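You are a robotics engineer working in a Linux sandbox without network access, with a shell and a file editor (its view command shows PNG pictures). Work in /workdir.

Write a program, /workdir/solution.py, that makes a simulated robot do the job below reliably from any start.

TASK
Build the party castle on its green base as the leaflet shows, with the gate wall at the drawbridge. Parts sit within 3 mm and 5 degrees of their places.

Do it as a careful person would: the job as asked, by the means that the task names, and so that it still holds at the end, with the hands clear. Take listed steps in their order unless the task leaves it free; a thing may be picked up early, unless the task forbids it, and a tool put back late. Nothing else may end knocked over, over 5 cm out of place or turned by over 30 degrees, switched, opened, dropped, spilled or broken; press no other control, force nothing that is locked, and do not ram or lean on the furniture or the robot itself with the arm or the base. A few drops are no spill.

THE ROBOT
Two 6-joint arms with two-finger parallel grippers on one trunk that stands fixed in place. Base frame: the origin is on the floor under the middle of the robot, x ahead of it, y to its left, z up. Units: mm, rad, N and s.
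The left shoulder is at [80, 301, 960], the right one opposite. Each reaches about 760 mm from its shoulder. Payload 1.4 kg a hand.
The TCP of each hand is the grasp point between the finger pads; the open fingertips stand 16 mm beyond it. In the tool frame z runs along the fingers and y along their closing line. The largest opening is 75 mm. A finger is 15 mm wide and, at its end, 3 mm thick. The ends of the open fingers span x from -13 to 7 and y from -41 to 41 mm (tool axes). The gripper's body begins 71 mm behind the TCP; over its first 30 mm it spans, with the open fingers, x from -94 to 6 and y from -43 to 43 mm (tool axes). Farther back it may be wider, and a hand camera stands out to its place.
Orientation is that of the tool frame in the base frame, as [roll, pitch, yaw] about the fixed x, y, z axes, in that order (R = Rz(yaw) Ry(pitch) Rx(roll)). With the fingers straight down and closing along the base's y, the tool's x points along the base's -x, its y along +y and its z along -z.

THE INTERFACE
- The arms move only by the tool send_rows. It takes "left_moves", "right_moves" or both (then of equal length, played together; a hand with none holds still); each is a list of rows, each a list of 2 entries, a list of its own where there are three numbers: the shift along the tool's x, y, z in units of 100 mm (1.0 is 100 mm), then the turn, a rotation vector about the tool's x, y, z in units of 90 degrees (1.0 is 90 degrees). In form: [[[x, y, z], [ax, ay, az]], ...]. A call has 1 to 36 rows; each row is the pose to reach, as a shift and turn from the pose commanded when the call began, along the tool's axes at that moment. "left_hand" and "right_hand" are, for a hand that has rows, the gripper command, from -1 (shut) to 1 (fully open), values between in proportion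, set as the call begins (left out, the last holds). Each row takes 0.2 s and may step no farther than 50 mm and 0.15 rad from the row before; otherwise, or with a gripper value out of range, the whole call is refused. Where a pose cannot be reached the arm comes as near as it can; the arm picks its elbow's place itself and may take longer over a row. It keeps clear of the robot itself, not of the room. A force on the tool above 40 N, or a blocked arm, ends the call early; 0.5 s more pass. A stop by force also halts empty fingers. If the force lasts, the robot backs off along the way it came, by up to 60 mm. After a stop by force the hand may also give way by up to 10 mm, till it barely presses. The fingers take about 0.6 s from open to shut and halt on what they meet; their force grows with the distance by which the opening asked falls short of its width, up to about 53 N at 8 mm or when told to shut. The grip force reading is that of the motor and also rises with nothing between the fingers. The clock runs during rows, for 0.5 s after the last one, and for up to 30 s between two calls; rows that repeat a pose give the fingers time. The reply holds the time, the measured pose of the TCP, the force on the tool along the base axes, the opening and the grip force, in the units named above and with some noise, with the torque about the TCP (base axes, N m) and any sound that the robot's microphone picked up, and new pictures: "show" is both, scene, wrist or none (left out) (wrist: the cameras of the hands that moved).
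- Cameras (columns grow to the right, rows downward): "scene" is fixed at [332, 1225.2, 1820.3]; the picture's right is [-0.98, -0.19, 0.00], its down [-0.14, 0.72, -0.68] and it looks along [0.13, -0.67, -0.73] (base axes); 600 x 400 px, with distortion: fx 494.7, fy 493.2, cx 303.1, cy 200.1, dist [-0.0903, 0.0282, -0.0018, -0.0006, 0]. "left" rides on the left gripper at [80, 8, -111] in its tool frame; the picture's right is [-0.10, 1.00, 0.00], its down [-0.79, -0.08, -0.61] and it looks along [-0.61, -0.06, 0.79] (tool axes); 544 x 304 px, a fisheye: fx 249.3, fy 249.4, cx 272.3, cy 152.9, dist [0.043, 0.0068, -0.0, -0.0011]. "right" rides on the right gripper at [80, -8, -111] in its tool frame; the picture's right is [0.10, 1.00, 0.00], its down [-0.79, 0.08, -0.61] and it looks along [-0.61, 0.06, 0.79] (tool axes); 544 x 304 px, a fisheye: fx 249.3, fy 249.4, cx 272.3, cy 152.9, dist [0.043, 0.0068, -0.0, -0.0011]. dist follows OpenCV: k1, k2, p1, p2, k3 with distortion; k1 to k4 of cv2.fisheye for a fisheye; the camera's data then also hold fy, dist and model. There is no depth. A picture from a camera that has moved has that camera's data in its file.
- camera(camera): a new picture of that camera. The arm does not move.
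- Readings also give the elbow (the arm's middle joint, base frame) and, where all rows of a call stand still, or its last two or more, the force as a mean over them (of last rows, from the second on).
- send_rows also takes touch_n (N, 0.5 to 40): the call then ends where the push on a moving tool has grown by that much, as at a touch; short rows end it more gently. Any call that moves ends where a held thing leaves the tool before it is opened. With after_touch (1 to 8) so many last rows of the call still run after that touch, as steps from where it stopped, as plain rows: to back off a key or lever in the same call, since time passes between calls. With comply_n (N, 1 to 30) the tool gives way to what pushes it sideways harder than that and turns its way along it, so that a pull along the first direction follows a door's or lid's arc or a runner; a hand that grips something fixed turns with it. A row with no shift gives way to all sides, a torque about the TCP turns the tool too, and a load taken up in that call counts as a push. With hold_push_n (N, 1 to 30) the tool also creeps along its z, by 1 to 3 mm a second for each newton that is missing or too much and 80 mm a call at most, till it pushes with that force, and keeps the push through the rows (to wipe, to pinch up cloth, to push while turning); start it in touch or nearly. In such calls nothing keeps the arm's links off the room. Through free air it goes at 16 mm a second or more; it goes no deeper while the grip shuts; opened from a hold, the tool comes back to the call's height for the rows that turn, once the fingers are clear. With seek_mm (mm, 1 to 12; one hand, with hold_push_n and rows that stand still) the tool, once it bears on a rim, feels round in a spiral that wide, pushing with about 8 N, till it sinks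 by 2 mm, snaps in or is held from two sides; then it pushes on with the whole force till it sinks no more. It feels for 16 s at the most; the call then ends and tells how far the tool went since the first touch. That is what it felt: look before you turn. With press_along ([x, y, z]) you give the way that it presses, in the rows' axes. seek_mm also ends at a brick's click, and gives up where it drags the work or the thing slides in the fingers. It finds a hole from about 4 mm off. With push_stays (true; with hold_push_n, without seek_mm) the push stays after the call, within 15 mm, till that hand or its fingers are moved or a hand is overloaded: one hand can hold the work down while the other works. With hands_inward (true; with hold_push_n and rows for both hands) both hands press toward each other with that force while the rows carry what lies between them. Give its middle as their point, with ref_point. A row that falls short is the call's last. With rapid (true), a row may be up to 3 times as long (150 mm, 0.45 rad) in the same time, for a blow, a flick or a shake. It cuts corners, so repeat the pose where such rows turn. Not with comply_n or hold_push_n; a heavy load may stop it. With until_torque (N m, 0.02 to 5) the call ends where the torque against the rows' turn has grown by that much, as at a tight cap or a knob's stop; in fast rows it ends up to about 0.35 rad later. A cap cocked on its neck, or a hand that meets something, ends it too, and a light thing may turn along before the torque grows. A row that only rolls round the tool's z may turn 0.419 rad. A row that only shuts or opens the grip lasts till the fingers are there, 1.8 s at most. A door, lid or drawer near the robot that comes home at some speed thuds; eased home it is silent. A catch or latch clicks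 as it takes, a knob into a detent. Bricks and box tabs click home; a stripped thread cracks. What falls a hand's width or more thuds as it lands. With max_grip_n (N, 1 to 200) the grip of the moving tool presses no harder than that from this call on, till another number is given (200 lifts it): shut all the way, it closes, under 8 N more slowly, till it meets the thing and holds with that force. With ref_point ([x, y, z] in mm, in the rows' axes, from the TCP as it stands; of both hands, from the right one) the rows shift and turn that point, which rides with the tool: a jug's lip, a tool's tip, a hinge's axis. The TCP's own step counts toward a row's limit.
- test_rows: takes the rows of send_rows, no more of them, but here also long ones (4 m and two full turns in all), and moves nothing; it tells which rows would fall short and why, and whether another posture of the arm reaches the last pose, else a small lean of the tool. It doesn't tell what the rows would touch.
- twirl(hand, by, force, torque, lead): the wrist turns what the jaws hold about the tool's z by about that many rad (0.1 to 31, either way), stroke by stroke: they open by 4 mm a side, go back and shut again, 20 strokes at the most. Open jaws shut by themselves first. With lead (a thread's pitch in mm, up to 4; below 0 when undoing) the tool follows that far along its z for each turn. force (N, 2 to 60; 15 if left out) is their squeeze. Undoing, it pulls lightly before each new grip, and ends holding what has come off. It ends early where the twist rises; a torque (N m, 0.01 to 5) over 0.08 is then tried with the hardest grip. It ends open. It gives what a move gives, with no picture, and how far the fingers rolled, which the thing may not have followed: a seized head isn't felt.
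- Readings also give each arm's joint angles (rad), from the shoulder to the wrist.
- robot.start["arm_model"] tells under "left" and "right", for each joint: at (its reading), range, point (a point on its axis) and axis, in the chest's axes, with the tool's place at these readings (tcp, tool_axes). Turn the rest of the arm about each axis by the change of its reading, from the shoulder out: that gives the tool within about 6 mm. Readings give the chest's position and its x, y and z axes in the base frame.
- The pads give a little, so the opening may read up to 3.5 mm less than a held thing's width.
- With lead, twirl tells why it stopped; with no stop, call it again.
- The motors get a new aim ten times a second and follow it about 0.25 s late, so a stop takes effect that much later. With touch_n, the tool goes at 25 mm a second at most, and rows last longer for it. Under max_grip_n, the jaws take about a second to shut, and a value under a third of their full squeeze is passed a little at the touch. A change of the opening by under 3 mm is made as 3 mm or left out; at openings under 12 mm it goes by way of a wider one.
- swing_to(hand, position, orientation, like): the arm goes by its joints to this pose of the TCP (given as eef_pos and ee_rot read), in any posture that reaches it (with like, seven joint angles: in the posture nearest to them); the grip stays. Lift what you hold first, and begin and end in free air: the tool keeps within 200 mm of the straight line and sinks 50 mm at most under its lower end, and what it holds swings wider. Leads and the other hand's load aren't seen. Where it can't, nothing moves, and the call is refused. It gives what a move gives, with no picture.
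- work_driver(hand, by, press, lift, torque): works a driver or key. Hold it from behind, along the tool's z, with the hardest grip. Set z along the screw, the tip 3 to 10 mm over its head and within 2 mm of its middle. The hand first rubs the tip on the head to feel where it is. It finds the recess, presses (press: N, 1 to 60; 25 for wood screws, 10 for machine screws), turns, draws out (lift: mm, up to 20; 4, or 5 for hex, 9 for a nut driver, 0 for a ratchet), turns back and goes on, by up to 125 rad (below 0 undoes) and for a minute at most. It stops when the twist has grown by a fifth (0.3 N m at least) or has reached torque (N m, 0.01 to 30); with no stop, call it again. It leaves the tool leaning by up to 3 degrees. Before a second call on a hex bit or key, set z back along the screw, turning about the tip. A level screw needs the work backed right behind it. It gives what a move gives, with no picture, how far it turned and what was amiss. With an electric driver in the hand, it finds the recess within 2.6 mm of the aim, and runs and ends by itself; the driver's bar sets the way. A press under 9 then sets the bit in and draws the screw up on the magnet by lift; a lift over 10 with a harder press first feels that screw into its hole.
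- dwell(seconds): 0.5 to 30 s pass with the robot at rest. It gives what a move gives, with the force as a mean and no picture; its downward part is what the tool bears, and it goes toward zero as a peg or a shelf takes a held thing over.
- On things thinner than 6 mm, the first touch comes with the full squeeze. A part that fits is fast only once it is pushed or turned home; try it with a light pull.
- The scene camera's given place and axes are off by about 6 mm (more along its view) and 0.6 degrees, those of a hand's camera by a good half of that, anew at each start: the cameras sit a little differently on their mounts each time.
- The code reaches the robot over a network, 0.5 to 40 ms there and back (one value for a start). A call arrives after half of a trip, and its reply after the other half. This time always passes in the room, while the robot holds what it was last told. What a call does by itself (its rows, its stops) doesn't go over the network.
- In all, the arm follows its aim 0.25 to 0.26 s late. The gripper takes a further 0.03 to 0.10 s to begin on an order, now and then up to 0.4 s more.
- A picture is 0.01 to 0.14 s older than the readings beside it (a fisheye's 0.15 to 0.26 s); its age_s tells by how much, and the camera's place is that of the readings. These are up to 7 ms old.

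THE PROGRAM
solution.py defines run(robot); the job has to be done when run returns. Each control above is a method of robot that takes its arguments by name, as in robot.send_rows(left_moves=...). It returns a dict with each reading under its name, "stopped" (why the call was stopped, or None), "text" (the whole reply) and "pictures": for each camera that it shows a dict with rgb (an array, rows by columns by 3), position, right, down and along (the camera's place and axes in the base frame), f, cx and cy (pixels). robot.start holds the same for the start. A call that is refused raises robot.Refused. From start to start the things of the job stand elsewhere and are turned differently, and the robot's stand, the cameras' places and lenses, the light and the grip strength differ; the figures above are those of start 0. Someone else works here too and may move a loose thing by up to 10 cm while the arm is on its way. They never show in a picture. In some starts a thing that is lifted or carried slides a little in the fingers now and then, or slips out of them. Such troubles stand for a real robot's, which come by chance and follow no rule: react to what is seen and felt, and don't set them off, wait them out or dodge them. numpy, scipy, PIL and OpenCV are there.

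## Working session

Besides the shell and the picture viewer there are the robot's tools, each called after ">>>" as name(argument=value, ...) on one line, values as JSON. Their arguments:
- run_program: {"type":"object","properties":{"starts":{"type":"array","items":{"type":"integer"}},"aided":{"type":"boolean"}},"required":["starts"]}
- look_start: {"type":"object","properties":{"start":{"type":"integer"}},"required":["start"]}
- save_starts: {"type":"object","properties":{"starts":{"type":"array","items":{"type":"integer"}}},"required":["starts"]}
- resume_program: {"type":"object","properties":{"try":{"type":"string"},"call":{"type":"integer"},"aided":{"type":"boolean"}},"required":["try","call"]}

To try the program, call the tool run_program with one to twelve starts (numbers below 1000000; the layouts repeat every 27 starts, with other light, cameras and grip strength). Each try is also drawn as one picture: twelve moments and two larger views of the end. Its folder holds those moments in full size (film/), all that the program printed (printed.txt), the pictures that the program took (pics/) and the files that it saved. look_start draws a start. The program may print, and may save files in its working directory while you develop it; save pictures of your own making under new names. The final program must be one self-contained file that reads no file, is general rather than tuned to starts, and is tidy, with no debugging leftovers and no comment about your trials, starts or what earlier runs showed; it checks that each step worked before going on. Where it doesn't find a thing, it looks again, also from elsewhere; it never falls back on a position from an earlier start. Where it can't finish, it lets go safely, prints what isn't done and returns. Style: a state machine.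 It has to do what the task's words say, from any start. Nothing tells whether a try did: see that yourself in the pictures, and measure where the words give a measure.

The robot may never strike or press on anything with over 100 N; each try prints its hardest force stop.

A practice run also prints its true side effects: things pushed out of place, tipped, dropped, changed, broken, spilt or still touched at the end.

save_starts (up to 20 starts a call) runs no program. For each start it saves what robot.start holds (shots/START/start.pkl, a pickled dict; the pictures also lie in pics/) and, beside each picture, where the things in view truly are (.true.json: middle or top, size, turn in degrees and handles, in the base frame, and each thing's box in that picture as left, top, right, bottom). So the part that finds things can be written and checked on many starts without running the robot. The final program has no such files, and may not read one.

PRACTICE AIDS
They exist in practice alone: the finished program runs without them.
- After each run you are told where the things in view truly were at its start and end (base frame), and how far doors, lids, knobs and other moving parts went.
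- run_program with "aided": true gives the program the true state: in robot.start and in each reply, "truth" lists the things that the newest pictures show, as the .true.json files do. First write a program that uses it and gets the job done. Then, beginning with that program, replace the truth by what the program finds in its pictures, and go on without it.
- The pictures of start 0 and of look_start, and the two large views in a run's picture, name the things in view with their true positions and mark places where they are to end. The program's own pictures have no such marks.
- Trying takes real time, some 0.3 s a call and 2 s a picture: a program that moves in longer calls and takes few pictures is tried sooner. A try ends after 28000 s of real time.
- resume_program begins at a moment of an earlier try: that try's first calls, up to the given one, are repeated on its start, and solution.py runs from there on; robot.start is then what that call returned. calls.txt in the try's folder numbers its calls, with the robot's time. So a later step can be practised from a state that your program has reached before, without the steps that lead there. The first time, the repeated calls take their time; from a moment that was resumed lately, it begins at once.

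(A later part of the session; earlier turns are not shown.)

View /workdir/viz/a.png

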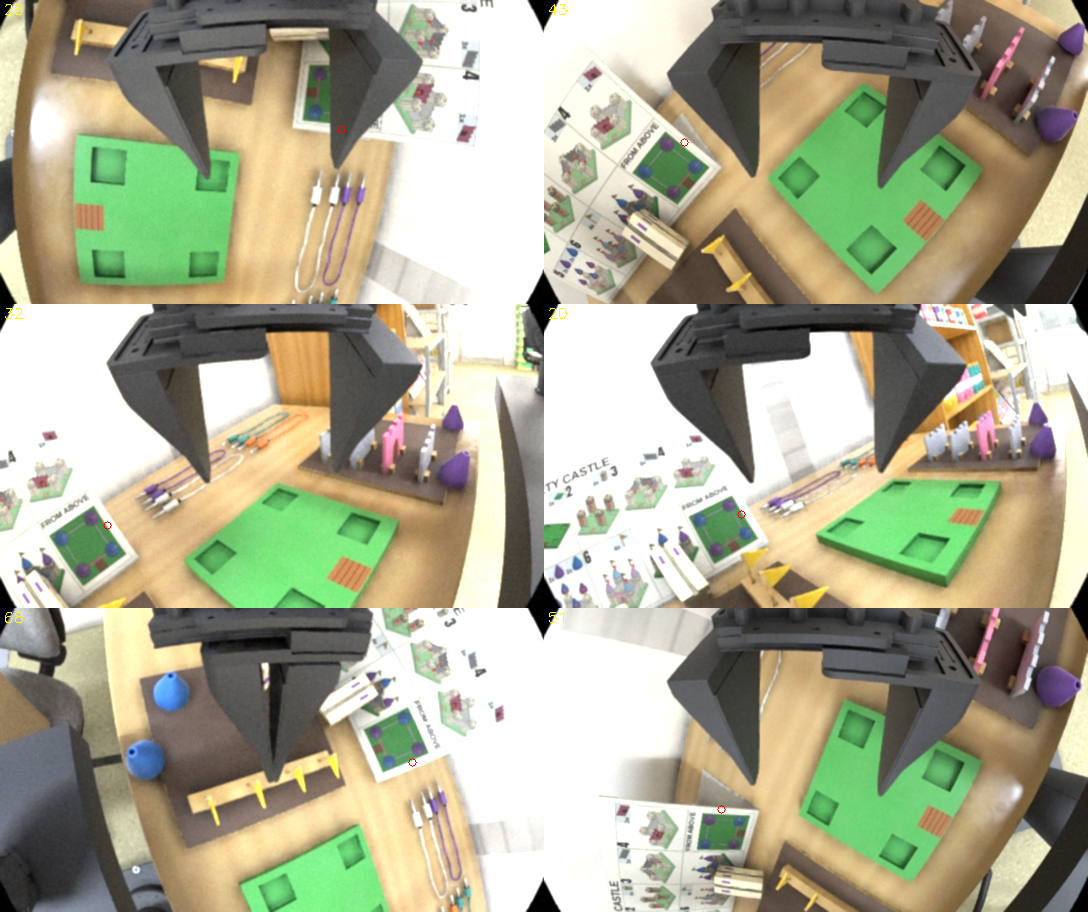

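```bash
cd /workdir && wc -l src/* && cat dev/options.txt && cat src/i_finding.py
```

```text
   103 src/a_geometry.py
   242 src/b_shapes.py
   240 src/c_vision.py
   128 src/d_arm.py
    81 src/e_calibration.py
   161 src/f_space.py
   192 src/g_driver.py
   229 src/i_finding.py
   281 src/j_planning.py
   320 src/y_workshop.py
   504 src/z_builder.py
  2481 total
parts=0 troubles=6 views=2


# ---------------------------------------------------------------- finding things


class Thing(Body):
    """A part of the castle, or a fixture."""

    def __init__(self, kind, pose):
        super().__init__(pose, SHAPES[kind])
        self.kind = kind
        self.stance = None  # its pose in the base's frame, once it is in its place


def paint_of(view, paint):
    return likeness(view.image, PAINT_TABLE[PAINT_NAMES.index(paint)])


def agreement(sightings, body, limit=1.0):
    """How many of a body's edge points are found where they should be, and what share of those in view that is."""
    own = [sighting for sighting in sightings if sighting.body is body]
    count = sum(sighting.agreeing(limit) for sighting in own)
    return count, count / max(1, sum(len(sighting.points) for sighting in own))


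def shown(sightings, bodies):
    """Whether bodies are found where they should be; None if too little of them is in view to tell."""
    own = [sighting for sighting in sightings if sighting.body in bodies]
    count, total = sum(sighting.agreeing() for sighting in own), sum(len(sighting.points) for sighting in own)
    return True if count >= max(22, 0.42 * total) else False if count < 0.3 * total - 14 else None


def spot_base(view):
    """The base's pose, flat on the table, from one picture that shows nearly all of it; or None."""
    mask = cv2.morphologyEx((paint_of(view, "green") > 0.5).astype(np.uint8), cv2.MORPH_OPEN, np.ones((3, 3)))
    _, labels, sizes, _ = cv2.connectedComponentsWithStats(cv2.dilate(mask, np.ones((9, 9))))
    found = []
    for label in np.argsort(-sizes[1:, cv2.CC_STAT_AREA])[:3] + 1:
        pixels = np.argwhere((labels == label) & (mask > 0))[:, ::-1]
        middle, sides, angle = cv2.minAreaRect(view.on_level(pixels, BASE_TOP - 3)[:, :2].astype(np.float32))
        if min(sides) < 150 or max(sides) > 300:
            continue
        for quarter in range(4):
            base = Thing("base", standing(*middle, BASE_TOP, (angle + 90 * quarter) * DEG))
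            sightings, _ = fit([view], [base], [Belief(base, spread(25, [3, 3, 8]))], reaches=(20, 12, 8, 4, 2, 1.5))
            found.append((*agreement(sightings, base), base.pose))
    count, share, pose = max(found, key=lambda entry: entry[0], default=(0, 0, None))
    return standing(*pose[:2, 3], BASE_TOP, yaw_of(pose)) if count > 100 and share > 0.55 else None


def locate(thing, views, others, weight, reaches=(10, 6, 3, 1.5)):
    """Fits one thing to the nearest pictures that show it; returns its agreement with them."""
    probes = apply(thing.pose, LOOKS[thing.kind].corners)
    near = sorted(views, key=lambda view: norm(view.pose[:3, 3] - thing.centre))
    shown = [copy.copy(view) for view in itertools.islice((view for view in near if view.shows(probes).mean() > 0.4), 7)]
    beliefs = [Belief(thing, weight)] + [Belief(view, spread(0.7, 0.15)) for view in shown]
    sightings = fit(shown, [thing], beliefs, others, reaches)[0]
    count, share = agreement(sightings, thing)
    return count - 0.7 * max((sighting.agreeing() for sighting in sightings), default=0), share


# How each kind is picked out: its paint, the corners of a convex patch of that, and the ways that it may rest,
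# each as its lean, the heights over the table and the turns to try.
Look = collections.namedtuple("Look", "paint corners rests")
WALL_RESTS = [(0, (9,), range(0, 180, 12)), (90, (4, 20), range(0, 360, 20))]
ROOF_RESTS = [(0, (0, 9, 18), (0,)), (15, (0,), range(0, 360, 45)), (116, (4, 18), range(0, 360, 30))]
FLAG_RESTS = [(0, (7,), range(0, 360, 15)), (90, (4, 18), range(0, 360, 20)), (-90, (4, 18), range(0, 360, 20))]
LOOKS = {
    "base": Look("green", rectangle((-105, 105), (-110, 110)), []),
    "tower": Look("cream", box((-22, 22), (-22, 22), (0, TOWER_HEIGHT)).corners, []),
    "wall": Look("grey", box((-WALL_HALF, WALL_HALF), (-3, 3), (0, WALL_HEIGHT - 4)).corners, WALL_RESTS),
    "gate": Look("pink", box((-WALL_HALF, WALL_HALF), (-3, 3), (0, GATE_HEIGHT - 4)).corners, WALL_RESTS),
    "blue roof": Look("blue", SHAPES["blue roof"].corners[::4], ROOF_RESTS),
    "purple roof": Look("purple", SHAPES["purple roof"].corners[::4], ROOF_RESTS),
    "flag": Look("yellow", SHAPES["flag"].solids[1].corners, FLAG_RESTS),
    "rack": Look("board", rectangle((-139, 139), (-134, 134), BOARD_HEIGHT), []),
    "stand": Look("board", rectangle((-139, 139), (-134, 134), BOARD_HEIGHT), []),
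    "leaflet": Look("green", apply(PAGE, PAGE_PATCHES[0]), [(0, (0,), range(-40, 41, 5))]),
}
HOLDERS = {"rack": (("wall", "gate"), RACK_PLACES), "stand": (("flag",), STAND_PLACES)}
FIXTURES = ("leaflet", *HOLDERS)
COMPASS = np.array(circle(1, 0, 12))[:, :2]
WINDOW_SPOTS = np.array([apply(turn(Z, quarter * math.pi / 2), (side * WINDOW_MIDDLE, -TOWER_HALF, np.mean(WINDOW_HEIGHTS)))
                         for quarter in range(4) for side in (-1, 1)])


def placed_at(poses, points):
    return np.asarray(points, float) @ poses[:, :3, :3].transpose(0, 2, 1) + poses[:, None, :3, 3]


def read_off(view, values, pixels):
    """A map's values at pixels, and which of those the picture shows."""
    columns, rows = np.moveaxis(np.clip(np.round(pixels), 0, view.size - 1).astype(int), -1, 0)
    return values[rows, columns], view.contains(pixels) & view.open_pixels[rows, columns]


def filling(views, maps, poses, corners):
    """How well the paint in the pictures fills the outline of a convex patch at each pose, and ends there."""
    places = placed_at(poses, corners)
    total, count = np.zeros(len(poses)), np.zeros(len(poses))
    outward = np.vstack([COMPASS, unit(COMPASS + np.roll(COMPASS, 1, 0))])
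    for view, values in zip(views, maps):
        near = np.flatnonzero(view.shows(places.mean(1)) & (norm(places.mean(1) - view.pose[:3, 3]) < 600))
        pixels = view.project(places[near])
        rim = np.take_along_axis(pixels, (pixels @ COMPASS.T).argmax(1)[..., None], 1)
        rim = np.hstack([rim, (rim + np.roll(rim, 1, 1)) / 2])
        inside, seen = read_off(view, values, 0.75 * rim + 0.25 * rim.mean(1, keepdims=True))
        outside = read_off(view, values, rim + 4 * outward)[0]
        total[near] += (inside * (1 - 0.7 * outside) * seen).mean(1)
        count[near] += seen.mean(1)
    return total / (count + 1)


def blobs(view, values, least, most):
    """The middles of the patches in a map that have between so many pixels."""
    _, _, sizes, middles = cv2.connectedComponentsWithStats(((values > 0.5) & view.open_pixels).astype(np.uint8))
    return middles[1:][(sizes[1:, cv2.CC_STAT_AREA] >= least) & (sizes[1:, cv2.CC_STAT_AREA] <= most)]


def resting(kind, lean):
    """The pose of a thing that is tipped about its x axis by so many degrees and rests on the level z = 0."""
    pose = turn(X, lean * DEG)
    return shifted(pose, -Z * apply(pose, SHAPES[kind].corners)[:, 2].min())


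def blob_guesses(kind, views, maps):
    """Poses that put the middle of a thing's paint on the middle of a patch, for each way that it may rest."""
    rests = np.reshape([standing(0, 0, TABLE + height, yaw * DEG) @ resting(kind, lean)
                        for lean, heights, yaws in LOOKS[kind].rests for height in heights for yaw in yaws], (-1, 4, 4))
    middles = placed_at(rests, LOOKS[kind].corners).mean(1)
    for view, values in zip(views, maps):
        for pixel in blobs(view, values, 15 if kind == "flag" else 150, 30000):
            poses = rests.copy()
            poses[:, :3, 3] += view.on_level(pixel, middles[:, 2]) - middles
            yield from poses


def window_map(view):
    """Where a picture has small patches that are more purple than the cream round them."""
    logs = np.log(view.image + 4)
    blue = cv2.GaussianBlur(logs[..., 2] - logs[..., 1], (0, 0), 0.8)
    peaks = cv2.morphologyEx(blue, cv2.MORPH_TOPHAT, np.ones((15, 15)))
    return ramp(peaks, 0.2, 0.12) * ramp(blue, 0.03, 0.1) * (logs[..., 0] > logs[..., 1] + 0.03)


def tower_guesses(views, maps):
    """Poses of a tower, upright, leaning or lying, whose upper face has its windows on two patches."""
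    middle = WINDOW_SPOTS[:2].mean(0)
    for view, values in zip(views, maps):
        pixels = blobs(view, values, 5, 700)
        for lean in (0, 25, 55, 78, 90, 105):
            rest = shifted(resting("tower", -lean), Z * (TABLE + 4))
            places = view.on_level(pixels, apply(rest, middle)[2])
            gaps = places[:, None] - places
            for i, j in np.argwhere(abs(norm(gaps) - 2 * WINDOW_MIDDLE) < 4.5):
                pose = turn(Z, math.atan2(gaps[i, j, 1], gaps[i, j, 0])) @ rest
                pose = shifted(pose, (places[i] + places[j]) / 2 - apply(pose, middle))
                if apply(inverse(pose), view.pose[:3, 3])[1] < -2 * TOWER_HALF:
                    yield pose


def peg_guesses(views):
    """Poses of an upright tower that has its peg on a small wooden patch; seen from above it shows no windows."""
    for view in views:
        for pixel, height in itertools.product(blobs(view, paint_of(view, "wood"), 30, 700), (0, BOARD_HEIGHT)):
            x, y, _ = view.on_level(pixel, TABLE + height + TOWER_HEIGHT + 0.7 * PEG_HEIGHT)
            yield from (standing(x, y, TABLE + height, yaw * DEG) for yaw in range(0, 90, 15))


def holder_guesses(kind, known):
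    """Poses of a part in each place of its holder, or of a holder round each of its parts."""
    for holder, (kinds, places) in HOLDERS.items():
        for thing, place in itertools.product(known, places):
            if thing.kind == holder and kind in kinds:
                yield thing.pose @ place
            elif thing.kind in kinds and kind == holder:
                for pose in (thing.pose @ turn(Z, half) @ inverse(place) for half in (0, math.pi)):
                    yield standing(*pose[:2, 3], TABLE, yaw_of(pose))


def guesses(kind, views, known):
    """Likely poses of a thing of this kind, the likeliest first."""
    maps = [paint_of(view, LOOKS[kind].paint) for view in views]
    windows = [window_map(view) for view in views] if kind == "tower" else []
    held = list(holder_guesses(kind, known))
    marked = [*tower_guesses(views, windows), *peg_guesses(views)] if windows else []
    poses = np.reshape([*held, *blob_guesses(kind, views, maps), *marked], (-1, 4, 4))
    favour = 0.3 * (np.arange(len(poses)) < len(held))
    kept = (abs(poses[:, 0, 3] - 510) < 390) & (abs(poses[:, 1, 3] - 100) < 700)
    poses = poses[kept]
    scores = filling(views, maps, poses, LOOKS[kind].corners) + favour[kept]
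    if windows:
        hits, seen = zip(*(read_off(view, cv2.dilate(values, np.ones((5, 5))), view.project(placed_at(poses, WINDOW_SPOTS)))
                           for view, values in zip(views, windows)))
        scores += (np.array(hits) * seen).sum((0, 2)) / (np.sum(seen, (0, 2)) + 8)
    order = np.argsort(-scores)
    return poses[order[scores[order] > 0.15]]


def overlap(thing, other):
    """Whether two things would be in the same place; boards only count among themselves."""
    if (thing.kind in HOLDERS) != (other.kind in HOLDERS):
        return False
    cores = [apply(body.pose, 0.7 * body.shape.edges[::8, :3] + 0.3 * body.shape.centre) for body in (thing, other)]
    near = 6 if thing.kind == other.kind else -4
    return min(thing.distance(cores[1]).min(), other.distance(cores[0]).min()) < near


def search(kind, count, views, known):
    """Up to so many things of a kind that the pictures show besides the known ones."""
    found, tried = [], []
    weight = spread([10, 10, 0.5], [0.1, 0.1, 6]) if kind in FIXTURES else spread(8, 10)
    for pose in guesses(kind, views, known):
        thing, corners = Thing(kind, pose), apply(pose, LOOKS[kind].corners)
        if any(norm(corners[:, None] - earlier).min(1).max() < 9 for earlier in tried):
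            continue
        if any(overlap(thing, other) for other in known) or sum(overlap(thing, entry[2]) for entry in found) >= 3:
            continue
        tried.append(corners)
        points, share = locate(thing, views, known, weight)
        if points > 30 and share > 0.45 and not any(overlap(thing, other) for other in known):
            found.append((points * share ** 2, share, thing))
        best = []
        for _, share, thing in sorted(found, key=lambda entry: -entry[0]):
            if len(best) < count and not any(overlap(thing, other) for _, other in best):
                best.append((share, thing))
        if len(tried) >= 6 + 7 * count or sum(share > 0.8 for share, _ in best) == count:
            break
    return [thing for _, thing in best] if tried else []
```

```bash
cd /workdir && cat src/b_shapes.py && cat dev/t41.py
```

```text
# ---------------------------------------------------------------- shapes

# Colours as log(red / green) and log(blue / green), how far they may be washed out or deepened
# (as shares of that), how far they may stray sideways, and the range of their brightness.
PAINTS = {
    "green": (-0.66, -0.74, 0.45, 2.5, 0.30, 10, 300),
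    "brown": (0.52, -0.42, 0.65, 2.0, 0.20, 10, 300),
    "purple": (0.42, 0.76, 0.45, 2.0, 0.22, 10, 300),
    "blue": (-0.60, 0.52, 0.50, 2.5, 0.25, 10, 300),
    "pink": (0.55, 0.28, 0.50, 2.0, 0.17, 30, 300),
    "yellow": (0.15, -1.05, 0.62, 2.0, 0.20, 45, 300),
    "wood": (0.17, -0.40, 0.62, 1.6, 0.11, 45, 300),
    "cream": (0.05, -0.15, 0.15, 1.75, 0.10, 55, 300),
    "ivory": (0.05, -0.15, 0.0, 2.6, 0.13, 45, 300),  # cream as it may look near the wooden table
    "violet": (0.42, 0.76, 0.08, 2.0, 0.26, 10, 300),  # purple as a small patch of it may look
    "grey": (-0.03, 0.07, -0.4, 3.5, 0.10, 48, 300),
    "stone": (-0.10, 0.0, -0.7, 2.2, 0.16, 38, 300),  # grey as it may look in shade and in the light of its neighbours
    "black": (0.01, -0.01, -12.0, 12.0, 0.15, -10, 95),
    "board": (0.19, -0.07, 0.3, 2.0, 0.10, 15, 130),
}
PAINT_NAMES = list(PAINTS)
PAINT_TABLE = np.array(list(PAINTS.values()), np.float32)
OUTLINE, DARKER = -1, -2  # what lies beyond an edge, where that is not a paint


class Solid:
    """A convex piece of a thing."""

    def __init__(self, corners, paint=None, bevel=0.0):
        self.corners = np.asarray(corners, float)
        self.paint, self.bevel = paint, bevel
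        self.hull = ConvexHull(self.corners)
        self.planes = np.unique(self.hull.equations.round(5), axis=0)

    def edges(self):
        """Yields the ends of each edge and the normals of its two faces."""
        hull = self.hull
        for i, neighbours in enumerate(hull.neighbors):
            for k, j in enumerate(neighbours):
                first, second = hull.equations[i, :3], hull.equations[j, :3]
                if j > i and first @ second < 0.9999:
                    yield *self.corners[np.delete(hull.simplices[i], k)], first, second

    def skin(self, spacing):
        """Points all over the surface, with their normals."""
        points, normals = [], []
        for simplex, plane in zip(self.hull.simplices, self.hull.equations):
            a, b, c = self.corners[simplex]
            n = math.ceil(max(norm(a - b), norm(b - c), norm(c - a)) / spacing * 1.5)
            shares = np.array([(i, j, n - i - j) for i in range(n + 1) for j in range(n + 1 - i)]) / n
            points.append(shares @ [a, b, c])
            normals.append(np.tile(plane[:3], (len(shares), 1)))
        points, normals = np.vstack(points), np.vstack(normals)
        kept = np.unique(np.round(points / spacing), axis=0, return_index=True)[1]
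        return points[kept], normals[kept]


def box(xs, ys, zs, paint=None, bevel=0.0):
    return Solid(list(itertools.product(xs, ys, zs)), paint, bevel)


def circle(radius, z, count):
    return [(radius * math.cos(a), radius * math.sin(a), z) for a in np.arange(count) * 2 * math.pi / count]


def turned(profile, count, paint=None):
    return Solid([corner for radius, z in profile for corner in circle(radius, z, count)], paint)


class Mark:
    """Lines on a face, running anticlockwise round a patch of paint, or with that paint on their left."""

    def __init__(self, corners, normal, inside, beyond, closed=True):
        corners = np.asarray(corners, float)
        self.lines = list(zip(corners, np.roll(corners, -1, 0)))[:None if closed else -1]
        self.normal, self.inside, self.beyond = np.asarray(normal, float), inside, beyond


class Shape:
    """A rigid thing: solids that hide and obstruct, and the edges by which it is found in pictures."""

    def __init__(self, solids, marks=(), spacing=2.5, hull=None):
        """The outline is that of the painted solids, or that of `hull` if one is given."""
        self.solids = solids
        self.corners = np.vstack([solid.corners for solid in solids])
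        self.centre = (self.corners.min(0) + self.corners.max(0)) / 2
        self.radius = norm(self.corners - self.centre).max()
        self.planes = np.vstack([solid.planes for solid in solids]).astype(np.float32)
        self.starts = np.cumsum([0] + [len(solid.planes) for solid in solids[:-1]])
        rows = []
        for solid in [hull] if hull else solids:
            if solid.paint:
                rows += [self.edge_rows(a, b, first, second, solid.bevel, solid.paint, OUTLINE, spacing)
                         for a, b, first, second in solid.edges()]
        for mark in marks:
            rows += [self.edge_rows(a, b, mark.normal, mark.normal, 0, mark.inside, mark.beyond, spacing)
                     for a, b in mark.lines]
        self.edges = np.vstack(rows) if rows else np.zeros((0, 15))

    @staticmethod
    def edge_rows(start, end, first, second, bevel, inside, beyond, spacing):
        points = along(start, end, spacing, 1.0)
        paints = [PAINT_NAMES.index(paint) if paint in PAINTS else paint for paint in (inside, beyond)]
        common = np.concatenate([unit(end - start), first, second, [bevel], paints])
        return np.hstack([points, np.tile(common, (len(points), 1))])

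    def distance(self, points):
        """How far points lie outside (a little short near corners); negative inside."""
        heights = self.planes[:, :3] @ np.asarray(points, np.float32).T + self.planes[:, 3:]
        return np.maximum.reduceat(heights, self.starts).min(0)

    def hides(self, eye, points, grow=0.0):
        """Whether the shape, grown by so much, lies between the eye and each point."""
        rays = points - eye
        share = np.clip((rays @ (self.centre - eye)) / (rays * rays).sum(1), 0, 1)
        near = norm(eye + share[:, None] * rays - self.centre) < self.radius + 2 * abs(grow)
        hidden = np.zeros(len(points), bool)
        if near.any():
            height = (self.planes[:, :3] @ eye + self.planes[:, 3] - grow).astype(np.float32)[:, None]
            slope = self.planes[:, :3] @ rays[near].astype(np.float32).T
            crossing = -height / np.where(abs(slope) < 1e-6, 1e-6, slope)
            enter = np.maximum.reduceat(np.where(slope <= -1e-6, crossing, 0), self.starts)
            leave = np.minimum.reduceat(np.where(slope <= -1e-6, 1, crossing), self.starts)
            hidden[near] = (np.maximum(enter, 0) < np.minimum(leave, 1)).any(0)
        return hidden

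    def visible_edges(self, eye):
        """Edge points that the eye sees: places, directions, outward directions and the paints on both sides.
        A flat face that is seen almost edge on mirrors the room, and its far edges are left out."""
        rays = unit(self.edges[:, :3] - eye)
        first, second = (self.edges[:, 6:9] * rays).sum(1), (self.edges[:, 9:12] * rays).sum(1)
        outline = self.edges[:, 14] == OUTLINE
        glancing = (np.minimum(first, second) > -0.08) & ((self.edges[:, 6:9] * self.edges[:, 9:12]).sum(1) < 0.5)
        kept = np.where(outline, (first * second < 0) & ~glancing, first < -0.2) & (abs((self.edges[:, 3:6] * rays).sum(1)) < 0.96)
        rows, rays, outline = self.edges[kept], rays[kept], outline[kept]
        normals = rows[:, 6:9] + rows[:, 9:12]
        outward = unit(cross(rays, rows[:, 3:6]))
        outward[outline] *= np.sign((outward * normals).sum(1))[outline, None]
        points = rows[:, :3] + rows[:, 12:13] * (outward - normals)
        beside = rows[:, :3] + 1.0 * outward + 400 * rays
        kept = ~self.hides(eye, np.where(outline[:, None], beside, points - 1.5 * rays))
        return points[kept], rows[kept, 3:6], outward[kept], rows[kept, 13:15].astype(int)


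def rectangle(xs, ys, z=0.0):
    return [(xs[0], ys[0], z), (xs[1], ys[0], z), (xs[1], ys[1], z), (xs[0], ys[1], z)]


# The castle as the leaflet shows it, in the frame of the base's top; the drawbridge points along -y.
SOCKETS = [(-70, -65), (70, -65), (70, 75), (-70, 75)]
SOCKET_HALF, SOCKET_DEPTH, BASE_HEIGHT = 22.7, 8.0, 18.0
TOWER_HALF, TOWER_HEIGHT, PEG_HEIGHT = 22.0, 100.0, 10.0
GROOVE_HALF, GROOVE_DEPTH = 4.0, 6.0
WINDOW_MIDDLE, WINDOW_HALF, WINDOW_HEIGHTS = 13.0, 3.0, (66.0, 84.0)
WALL_HALF, WALL_THICK, WALL_HEIGHT, GATE_HEIGHT = 53.0, 6.0, 62.0, 78.0
MERLON, MERLON_HEIGHT = 106 / 7, 8.0
ROOF_RADIUS, ROOF_SKIRT, ROOF_HEIGHT, ROOF_TOP, ROOF_HOLE = 27.0, 13.0, 54.0, 6.75, 3.8
POLE_RADIUS, FLAG_HEIGHT, PENNANT_LENGTH, PENNANT_HEIGHT = 2.5, 62.0, 34.5, 22.0

# The boards that the walls and the flags come on, in frames on the table under their middles.
BOARD_HEIGHT, BOARD_ROW = 9.0, (-93, -31, 31, 93)
RACK_PLACES = [standing(x, 55, BOARD_HEIGHT, -math.pi / 2) for x in BOARD_ROW]
STAND_PLACES = [standing(x, -80, 7, -math.pi / 2) for x in BOARD_ROW]

# The leaflet leans back from its lower edge, which lies along y; it is known by two of its green pictures.
PAGE = turn(Y, 30 * DEG) @ turn(Z, -math.pi / 2) @ turn(X, math.pi / 2)
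PAGE_PATCHES = [rectangle((106.5, 195), (15, 109)), [(-197, 188, 0), (-143, 162, 0), (-106, 193, 0), (-158, 213, 0)]]


def base_shape():
    marks = [Mark(rectangle((x - SOCKET_HALF, x + SOCKET_HALF), (y - SOCKET_HALF, y + SOCKET_HALF))[::-1],
                  Z, "green", DARKER) for x, y in SOCKETS]
    marks.append(Mark(np.roll(rectangle((-18, 18), (-108.5, -69)), -1, 0), Z, "brown", "green", closed=False))
    xs, ys, heights = (-105, 105), (-110, 110), (-BASE_HEIGHT, 0)
    (left, front), (right, back) = SOCKETS[0], SOCKETS[2]

    def strips(low, first, second, high):
        return [(low, first - SOCKET_HALF), (first + SOCKET_HALF, second - SOCKET_HALF), (second + SOCKET_HALF, high)]

    solids = [box(xs, ys, (-BASE_HEIGHT, -SOCKET_DEPTH))]
    solids += [box(strip, ys, heights) for strip in strips(xs[0], left, right, xs[1])]
    solids += [box(xs, strip, heights) for strip in strips(ys[0], front, back, ys[1])]
    return Shape(solids, marks, spacing=3.5, hull=box(xs, ys, heights, "green", 0.5))


def tower_shape():
    core, heights = TOWER_HALF - GROOVE_DEPTH, (0, TOWER_HEIGHT)
    top = TOWER_HEIGHT + PEG_HEIGHT
    solids = [box((-core, core), (-core, core), heights),
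              turned([(6, TOWER_HEIGHT), (6, top - 1.5), (4.5, top)], 16)]
    marks = []
    for x, y in itertools.product((-1, 1), repeat=2):
        solids.append(box((x * GROOVE_HALF, x * TOWER_HALF), (y * GROOVE_HALF, y * TOWER_HALF), heights, "ivory", 0.5))
    for quarter in range(4):
        face = turn(Z, quarter * math.pi / 2) @ frame((0, -TOWER_HALF, 0)) @ turn(X, math.pi / 2)
        for side in (-1, 1):
            window = rectangle((side * WINDOW_MIDDLE - WINDOW_HALF, side * WINDOW_MIDDLE + WINDOW_HALF), WINDOW_HEIGHTS)
            marks.append(Mark(apply(face, window), face[:3, 2], "violet", "ivory"))
            rim = [(side * GROOVE_HALF, TOWER_HEIGHT - 2, 0), (side * GROOVE_HALF, 2, 0)][::side]
            marks.append(Mark(apply(face, rim), face[:3, 2], "ivory", DARKER, closed=False))
    return Shape(solids, marks)


def wall_shape(height, paint):
    faces, top = (-WALL_THICK / 2, WALL_THICK / 2), height - MERLON_HEIGHT
    solids = [box((-WALL_HALF, WALL_HALF), faces, (0, top), paint, 0.4)]
    for left in np.linspace(-WALL_HALF, WALL_HALF - MERLON, 4):
        solids.append(box((left, left + MERLON), faces, (top - 2, height), paint, 0.4))
    return Shape(solids)


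def roof_shape(paint):
    cone = turned([(ROOF_RADIUS, 0), (ROOF_RADIUS, ROOF_SKIRT), (ROOF_TOP, ROOF_HEIGHT)], 40, paint)
    return Shape([cone], [Mark(circle(ROOF_HOLE, ROOF_HEIGHT, 12)[::-1], Z, paint, DARKER)])


def flag_shape():
    outline = [(POLE_RADIUS, FLAG_HEIGHT - PENNANT_HEIGHT), (PENNANT_LENGTH, FLAG_HEIGHT - PENNANT_HEIGHT / 2),
               (POLE_RADIUS, FLAG_HEIGHT)]
    pennant = Solid([(x, y, z) for x, z in outline for y in (-1.5, 1.5)], "yellow")
    return Shape([turned([(POLE_RADIUS, 0), (POLE_RADIUS, FLAG_HEIGHT)], 16, "wood"), pennant], spacing=1.5)


def board_shape(fittings):
    return Shape([box((-139, 139), (-134, 134), (0, BOARD_HEIGHT), "board"), *fittings], spacing=5.0)


def leaflet_shape():
    corners = apply(PAGE, rectangle((-210, 210), (0, 297)))
    return Shape([Solid(np.vstack([corners, corners * [1, 1, 0]]))],
                 [Mark(apply(PAGE, patch), PAGE[:3, 2], "green", "cream") for patch in PAGE_PATCHES], spacing=3.0)


SHAPES = {
    "rack": board_shape([box((x - 13, x + 13), (y - 8, y + 8), (0, 21)) for x in BOARD_ROW for y in (20, 90)]),
    "stand": board_shape([box((-115, 115), (-92, -68), (BOARD_HEIGHT, 27), "wood")]), "leaflet": leaflet_shape(),
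    "base": base_shape(), "tower": tower_shape(), "flag": flag_shape(),
    "wall": wall_shape(WALL_HEIGHT, "stone"), "gate": wall_shape(GATE_HEIGHT, "pink"),
    "blue roof": roof_shape("blue"), "purple roof": roof_shape("purple"),
}
exec(open('/workdir/dev/env.py').read())
import sys
w=take(sys.argv[1]); kind=sys.argv[2]
w.parts=[p for p in w.parts if p.kind not in(kind,'flag')] if kind!='flag' else [p for p in w.parts if p.kind!=kind]
w.fixtures=[f for f in w.fixtures if f.kind!='stand' and f.kind!=kind]
f0=locate
def locate(th,*a,**k):
    p=th.centre; r=f0(th,*a,**k); print('  try',np.int32(p),'->',np.int32(th.centre),'L%.0f Y%.0f'%(lean_of(th.pose)/DEG,yaw_of(th.pose)/DEG),'%.0f %.2f'%r); return r
t=time.time(); r=search(kind,KIT[kind] or 1,w.views,w.things()+w.fixtures); print([np.int32(p.centre).tolist() for p in r],time.time()-t)
```

```bash
cd /workdir && cat src/y_workshop.py
```

```text
# ---------------------------------------------------------------- the robot at its table

KIT = collections.Counter(slot.kind for step in STEPS for slot in step)
LOW = Body(np.eye(4), Shape([box((170, 1500), (-1500, 1500), (600, 852))]))  # where things not yet seen may stand
FAR = Body(np.eye(4), Shape([box((560, 1500), (-1500, 1500), (600, 1500))]))
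ASIDE = Body(np.eye(4), Shape([box((-500, 250), (690, 1500), (600, 1090))]))  # where a chair may stand before the table
SURVEY = [(260, 300), (260, 560), (440, 600), (450, 330), (640, 590), (650, 360), (560, 470), (330, 440),
          (270, -180), (280, -400), (460, -420), (460, -200), (650, -350), (620, -160), (370, -300)]
CAMERA_DOUBT = spread(3, 0.7)
HOLD_DOUBT, SLIDE_DOUBT = spread([1.5, 0.3, 1.5], [0.6, 2.5, 0.6]), spread([3, 0.5, 3], [1.2, 5, 1.2])
FLAG_HOLD_DOUBT = spread(1.5, 2.5)  # a flag can turn on its pole between the pads
IN_PLACE = spread([0.5, 0.5, 0.3], [0.6, 0.6, 1.5])
FLAG_LEAN = frame(Z * FLAG_DEPTH / 2) @ turn(Y, 3.4 * DEG) @ frame(-Z * FLAG_DEPTH / 2)  # its pennant tips it in its hole


def turned_weight(weight, pose):
    """A weight matrix given along a pose's axes, along the outer axes."""
    axes = np.kron(np.eye(2), pose[:3, :3])
    return axes @ weight @ axes.T


class Workshop:
    """Both arms, what is known of the things round them, and the moves and looks that every step is made of."""

    def __init__(self, robot):
        self.arms = [Arm(robot, side) for side in SIDES]
        self.arms[0].other, self.arms[1].other = self.arms[::-1]
        self.chance = np.random.default_rng(0)
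        self.base = None
        self.parts = []
        self.placed = {}  # the part in each slot that is filled
        self.fixtures = []
        self.fences = [LOW, FAR, ASIDE]

    # ---- what is where

    def things(self):
        held = [arm.load for arm in self.arms]
        return [thing for thing in [self.base, *self.parts] if thing and thing not in held]

    def free_arms(self):
        return [arm for arm in self.arms if not arm.load]

    def loose(self):
        return [part for part in self.things()[1:] if part not in self.placed.values()]

    def missing(self):
        return KIT - collections.Counter(part.kind for part in self.parts)

    def obstacles(self, without=None):
        lowered = [Body(shifted(fixture.pose, -Z * TOUCH), fixture.shape) for fixture in self.fixtures]
        return [TABLE_TOP, *self.fences, *lowered, *(thing for thing in self.things() if thing is not without)]

    def ground(self, points, margin=0.0):
        """The height of the table, board or base under each point; with a margin, points near an edge count as beyond it."""
        heights = np.full(len(points), TABLE)
        for body in [self.base, *(fixture for fixture in self.fixtures if fixture.kind in HOLDERS)]:
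            half = body.shape.solids[0].corners.max(0)[:2]
            inside = (abs(apply(inverse(body.pose), points)[:, :2]) < half - margin).all(1)
            heights[inside] = BASE_TOP if body is self.base else TABLE + BOARD_HEIGHT
        return heights

    def straighten(self, part):
        """Takes the small errors out of a loose part's pose that show in how it rests."""
        axes = part.pose[:3, :3]
        nearest = axes[:, abs(axes[2]).argmax()] * np.sign(axes[2, abs(axes[2]).argmax()])
        if nearest[2] > math.cos(5 * DEG):
            part.pose = nudge(part.pose, np.concatenate([np.zeros(3), cross(nearest, Z)]))
        corners = part.corners
        part.pose = shifted(part.pose, Z * np.clip((self.ground(corners, 5) - corners[:, 2]).max(), 0, 6))

    def seat(self, slot):
        """Where a part has to go, as the parts that are to hold it stand."""
        pose = self.base.pose @ slot.pose
        if not slot.supports:
            return pose
        mouth, spots, moved = pose[:3, 3] + Z * slot.depth, [], []
        for support in slot.supports:
            due = self.base.pose @ support.pose
            spots.append(mouth + 0.73 * (due[:3, 3] - mouth) * [1, 1, 0])
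            moved.append(apply(self.placed[support].pose @ inverse(due), spots[-1]))
        twist = cross(unit(spots[-1] - spots[0]), unit(moved[-1] - moved[0])) * Z
        return nudge(pose, np.concatenate([np.mean(moved, 0) - np.mean(spots, 0), twist]))

    def blocked(self, slot, part):
        """Whether another loose part is in a part's way into a slot."""
        skin = apply(self.seat(slot), part_balls(part.shape)[..., :3].reshape(-1, 3))
        return any(other.distance(skin + Z * rise).min() < 0 for other in self.loose() if other is not part for rise in (0, slot.depth))

    def free_rests(self, part):
        """Poses in which a part could be set down on flat, free spots, the roomiest spot first."""
        grid = np.array(list(itertools.product(np.arange(200.0, 640, 15), np.arange(-480.0, 640, 15), [TABLE])))
        outline = ConvexHull(np.vstack([body.corners for body in self.fixtures + self.things()])[:, :2]).equations
        grid = grid[(grid[:, :2] @ outline[:, :2].T + outline[:, 2]).max(1) < -40]
        grid[:, 2] = self.ground(grid)
        flat = np.all([self.ground(grid + offset) == grid[:, 2] for offset in circle(42, 0, 12)], 0)
        grid = grid[flat & (grid[:, 2] < BASE_TOP)]
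        room = np.min([body.distance(grid + Z * 16) for body in self.things() + self.fences if body is not part]
                      + [np.where(height > 12, np.inf, height) for height in (body.distance(grid + Z * 16) + 6 for body in self.fixtures)], 0)
        merit = np.minimum(room, 110) - 0.25 * np.min([abs(norm((grid - hub(sign))[:, :2]) - 390) for sign in SIDES.values()], 0)
        merit[room < 48] = -np.inf
        while len(grid) and np.isfinite(merit.max()):
            spot = grid[merit.argmax()]
            merit[norm(grid - spot) < 60] = -np.inf
            rests = [resting(part.kind, lean) for lean, _ in HANDLING[part.kind].rests]
            poses = [standing(*spot, yaw * DEG) @ shifted(rest, -apply(rest, part.shape.centre) * [1, 1, 0])
                     for rest, (_, yaw) in zip(rests, HANDLING[part.kind].rests)]
            skin = part_balls(part.shape)[..., :3].reshape(-1, 3)
            yield [pose for pose in poses if min(body.distance(apply(pose, skin) + Z * 10).min()
                                                 for body in self.obstacles(part)) > 9]

    # ---- moving

    def space(self, arm, more=()):
        """Everything that an arm has to keep clear of as things stand."""
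        other = arm.other.bodies() + ([arm.other.load] if arm.other.load else [])
        return Space(arm, [*self.obstacles(), *other, *more], arm.opening, arm.load and Body(arm.hold, arm.load.shape))

    def try_move(self, arm, posture):
        """Takes an arm to a posture, if there is a free way."""
        if arm.adrift:
            arm.synchronise()
        found = route(self.space(arm), arm.joints, posture, self.chance)
        if found:
            arm.follow(found[0], np.clip(10 + found[1], 14, 44))
            arm.adrift |= (abs(arm.aim - arm.read) > 3 * DRAG).any()
        return bool(found)

    def move(self, arm, posture):
        if not self.try_move(arm, posture):
            raise Trouble(f"no free way for the {arm.side} arm")

    def rise(self, arm):
        """Lifts a hand straight up, as far as it needs to come free with what it holds."""
        tools = np.array([shifted(arm.tool, Z * height) for height in range(0, 130, 8)])
        postures = arm.calibration.backward(tools)
        count = max(1, np.cumprod(arm.calibration.leeway(postures) > -0.05).sum())
        best = self.space(arm).clearance(np.nan_to_num(postures[:count]), 9.0).argmax()
        if best:
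            arm.line(tools[best], 12)

    def park(self, arm):
        if stride(arm.parked, arm.joints) > 30:
            self.move(arm, arm.parked)
            arm.synchronise()

    # ---- looking

    def vantages(self, arm, points, distances, cost, more=()):
        """Free postures that have the points in the picture, in the order of cost(postures, eyes)."""
        postures, eyes = lookouts(arm, np.mean(points, 0), *distances, self.chance)
        space, order, room = self.space(arm, more), np.argsort(cost(postures, eyes)), ROOMY + 20 * bool(more)
        for first in range(0, len(order), 40):
            batch = postures[order[first:first + 40]]
            for posture in batch[space.clearance(batch, room) >= room]:
                if arm.camera(posture).unhidden(points, () if more else arm.other.bodies()).mean() > 0.85:
                    yield posture

    def look_from(self, arm, postures):
        """A picture from the first of some postures that the arm can get to, in a list; or an empty list."""
        for posture in itertools.islice(postures, 3):
            if self.try_move(arm, posture):
                return [arm.look()]
        return []

    def look_down(self, arm, spot, radius, distances):
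        """A picture of a spot from as steeply above as the arm conveniently can."""
        return self.look_from(arm, self.vantages(arm, np.add(circle(radius, 0, 8), spot), distances, lambda postures, eyes: (
            0.25 * stride(postures, arm.joints) + 400 * np.arccos(unit(eyes - spot)[:, 2]))))

    def find_base(self):
        for (x, y), arm in itertools.product([(440, 55), (520, 150), (360, -50), (400, 200), (520, -80)], self.free_arms()):
            views = self.look_down(arm, (x, y, BASE_TOP), 150, (400, 470))
            pose = spot_base(views[0]) if views else None
            self.park(arm)
            if pose is not None:
                return pose
        return None

    def base_views(self, arm, count):
        """Pictures of the base and what stands on it, from postures as unlike one another as can be."""
        taken, views = [arm.joints], []
        top = max(thing.corners[:, 2].max() for thing in [self.base, *self.placed.values()]) - BASE_TOP
        rim = apply(self.base.pose, circle(90, 0.3 * top, 8) + circle(90, top, 8))
        for _ in range(count):
            views += self.look_from(arm, self.vantages(arm, rim, np.add((170, 380), top / 2), lambda postures, eyes: (
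                0.2 * stride(postures, taken[-1]) - np.min([stride(postures, earlier) for earlier in taken], 0))))
            taken.append(arm.joints)
        self.park(arm)
        return views

    def calibrate(self):
        """Finds where each camera sits from its view of the fingers, and each arm's errors from views of the base.
        Returns the pictures, if enough of them agree."""
        views = []
        for arm in self.arms:
            own = self.base_views(arm, 12)
            first, fingers = own[0], Body(np.eye(4), hand_shape(round(arm.opening)))
            screens = first.screens
            for view in own:
                view.pose, view.screens, view.gripper = arm.given_mount, [], Body(frame((0, 0, -1000)), fingers.shape)
            fit(own[:8], [fingers], [Belief(first, spread(3, 0.35))]
                + [Belief(view, spread(0.001, 0.001), np.eye(4), first) for view in own[1:8]], reaches=(12, 8, 4, 2, 1.5))
            arm.calibration.mount = first.pose
            for view in own:
                view.screens, view.gripper = screens, arm.gripper()
            views += own
        for reaches in ((25, 15, 8, 4, 2, 1.5), (12, 8, 4, 2, 1.5), (8, 4, 2, 1.5)):
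            fixes = []
            for view in views:
                view.pose = view.arm.calibration.camera(view.read, view.strain)
                sightings, covariances = fit([view], [self.base], [Belief(view, spread(15, 4))], reaches=reaches)
                count, share = agreement(sightings, self.base)
                if count > 150 and share > 0.7:
                    fixes.append(base_fix(view.arm.calibration, view, self.base, covariances[view]))
            if not fixes:
                return []
            misses = calibrate([arm.calibration for arm in self.arms], fixes, self.base)
        for view in views:
            view.pose = view.arm.calibration.camera(view.read, view.strain)
        agreed = [sum(miss < 8 for fix, miss in zip(fixes, misses) if fix.calibration is arm.calibration) for arm in self.arms]
        return views if min(agreed) >= 7 else []

    def survey(self, spots):
        """Pictures of spots on the table, each by the arm on its side."""
        views = []
        for arm in self.arms:
            own = [(x, y, TABLE + 40) for x, y in spots if (y - 40) * arm.sign > 0]
            if own:
                self.park(arm.other)
                arm.grip(0, 1, max_grip_n=10)
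            for spot in own:
                views += self.look_down(arm, spot, 80, (270, 400))
        return views

    def recognise(self, views):
        """Adds the parts and fixtures that are not yet known and that the pictures show."""
        for kind in ("leaflet", "gate", "rack", "wall", "rack", "blue roof", "purple roof", "tower", "flag", "stand", "flag"):
            known = self.things() + self.fixtures
            if kind in FIXTURES and not any(fixture.kind == kind for fixture in self.fixtures):
                self.fixtures += search(kind, 1, views, known)
            elif self.missing()[kind]:
                self.parts += search(kind, self.missing()[kind], views, known)
        for part in self.loose():
            self.straighten(part)

    def confirm(self, thing, views, belief, reaches=(16, 10, 5, 2.5, 1.5)):
        """Fits a thing to pictures, as the last of them has it. It keeps its pose if it is not there, or (None) if
        they can't tell."""
        before, earlier = thing.pose, [copy.copy(view) for view in views[:-1]]
        beliefs = [belief] + [Belief(view, spread(1.5, 0.3)) for view in earlier]
        sightings = fit(earlier + views[-1:], [thing], beliefs, self.things() + self.fixtures, reaches)[0]
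        verdict = shown(sightings[-1:], [thing])
        if not verdict:
            thing.pose = before
        return verdict

    def best_fit(self, part, starts, views, weight):
        """Puts a part where it fits the pictures best: where it is thought to be, or else near one of some other poses."""
        fits = []
        for part.pose in [part.pose, *starts]:
            sightings = fit(views, [part], [Belief(part, weight)], self.things(), (8, 4, 2, 1.5))[0]
            count, total = sum(each.agreeing() for each in sightings), sum(len(each.points) for each in sightings)
            fits.append((1.8 * count - 0.8 * total - 15 * bool(fits), part.pose))
            if agreement(sightings[-1:], part)[1] > 0.72:
                break
        part.pose = max(fits, key=lambda entry: entry[0])[1]

    def find_slide(self, arm, views):
        """Looks for the held part wherever it may have slid to since it was taken."""
        tool = arm.load.pose @ inverse(arm.hold)
        closing, pads = tool[:3, 1], tool @ frame(Z * 6)
        starts = [shifted(pads @ turn(Y, angle * DEG) @ frame(-Z * 6) @ arm.first_hold, distance * (closing * closing[2] - Z))
                  for angle in (0, -10, 10, -20, 20) for distance in (0, 7, 14, 21, 28)]
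        self.best_fit(arm.load, starts, views, turned_weight(SLIDE_DOUBT, tool))

    def find_twist(self, slot, flag, views):
        """Looks for a flag in its roof whichever way its pennant may point, and notes how it stands."""
        seat = self.seat(slot)
        flag.pose, *starts = (standing(*seat[:3, 3], yaw_of(flag.pose) + angle * DEG) @ FLAG_LEAN
                              for angle in sorted(range(-180, 180, 12), key=abs))
        self.best_fit(flag, starts, views, spread([0.7, 0.7, 0.7], [1.3, 1.3, 6]))
        flag.stance = inverse(self.base.pose) @ flag.pose

    def gone(self, view):
        """The loose things that a picture should show and doesn't."""
        absent = []
        for part in self.loose() + [self.base] * (not self.placed):
            pose = part.pose
            if norm(part.centre - view.pose[:3, 3]) < 420 and view.shows(part.corners).mean() > 0.6:
                if self.confirm(part, [view], Belief(part, spread(5, 4))) is False or norm(difference(part.pose, pose)[:3]) > 14:
                    absent.append(part)
                part.pose = pose
        return absent

    def castle_beliefs(self, views):
        """What is known of the cameras, the base and the parts on it before they are fitted to pictures."""
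        base = self.base
        return ([Belief(view, CAMERA_DOUBT) for view in views] + [Belief(base, spread([2, 2, 0.05], [0.05, 0.05, 0.7]))]
                + [Belief(part, IN_PLACE, part.stance, base) for part in self.placed.values()])

    def fit_castle(self, views, part=None, belief=None):
        """Fits the cameras and the castle to pictures, and then a part too if its belief is given; returns the sightings."""
        built, beliefs = [self.base, *self.placed.values()], self.castle_beliefs(views)
        others = [*self.things(), *self.fixtures, *([part] if part else [])]
        if belief:
            return fit(views, built + [part], beliefs + [belief], others, (6, 3, 2, 1.5))[0]
        return fit(views, built, beliefs, others, (16, 8, 4, 2))[0]

    def check_castle(self, views, part=None):
        """Fits the cameras and the castle to pictures; returns the pieces of it that they should show and don't."""
        sightings = self.fit_castle(views, part)
        unsure = [(slot, flag) for slot, flag in self.placed.items() if slot in FLAGS and shown(sightings, [flag]) is False]
        for slot, flag in unsure:
            self.find_twist(slot, flag, views)
        if unsure:
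            sightings = self.fit_castle(views, part)
        return [body for body in [self.base, *self.placed.values()] if shown(sightings, [body]) is False]
```

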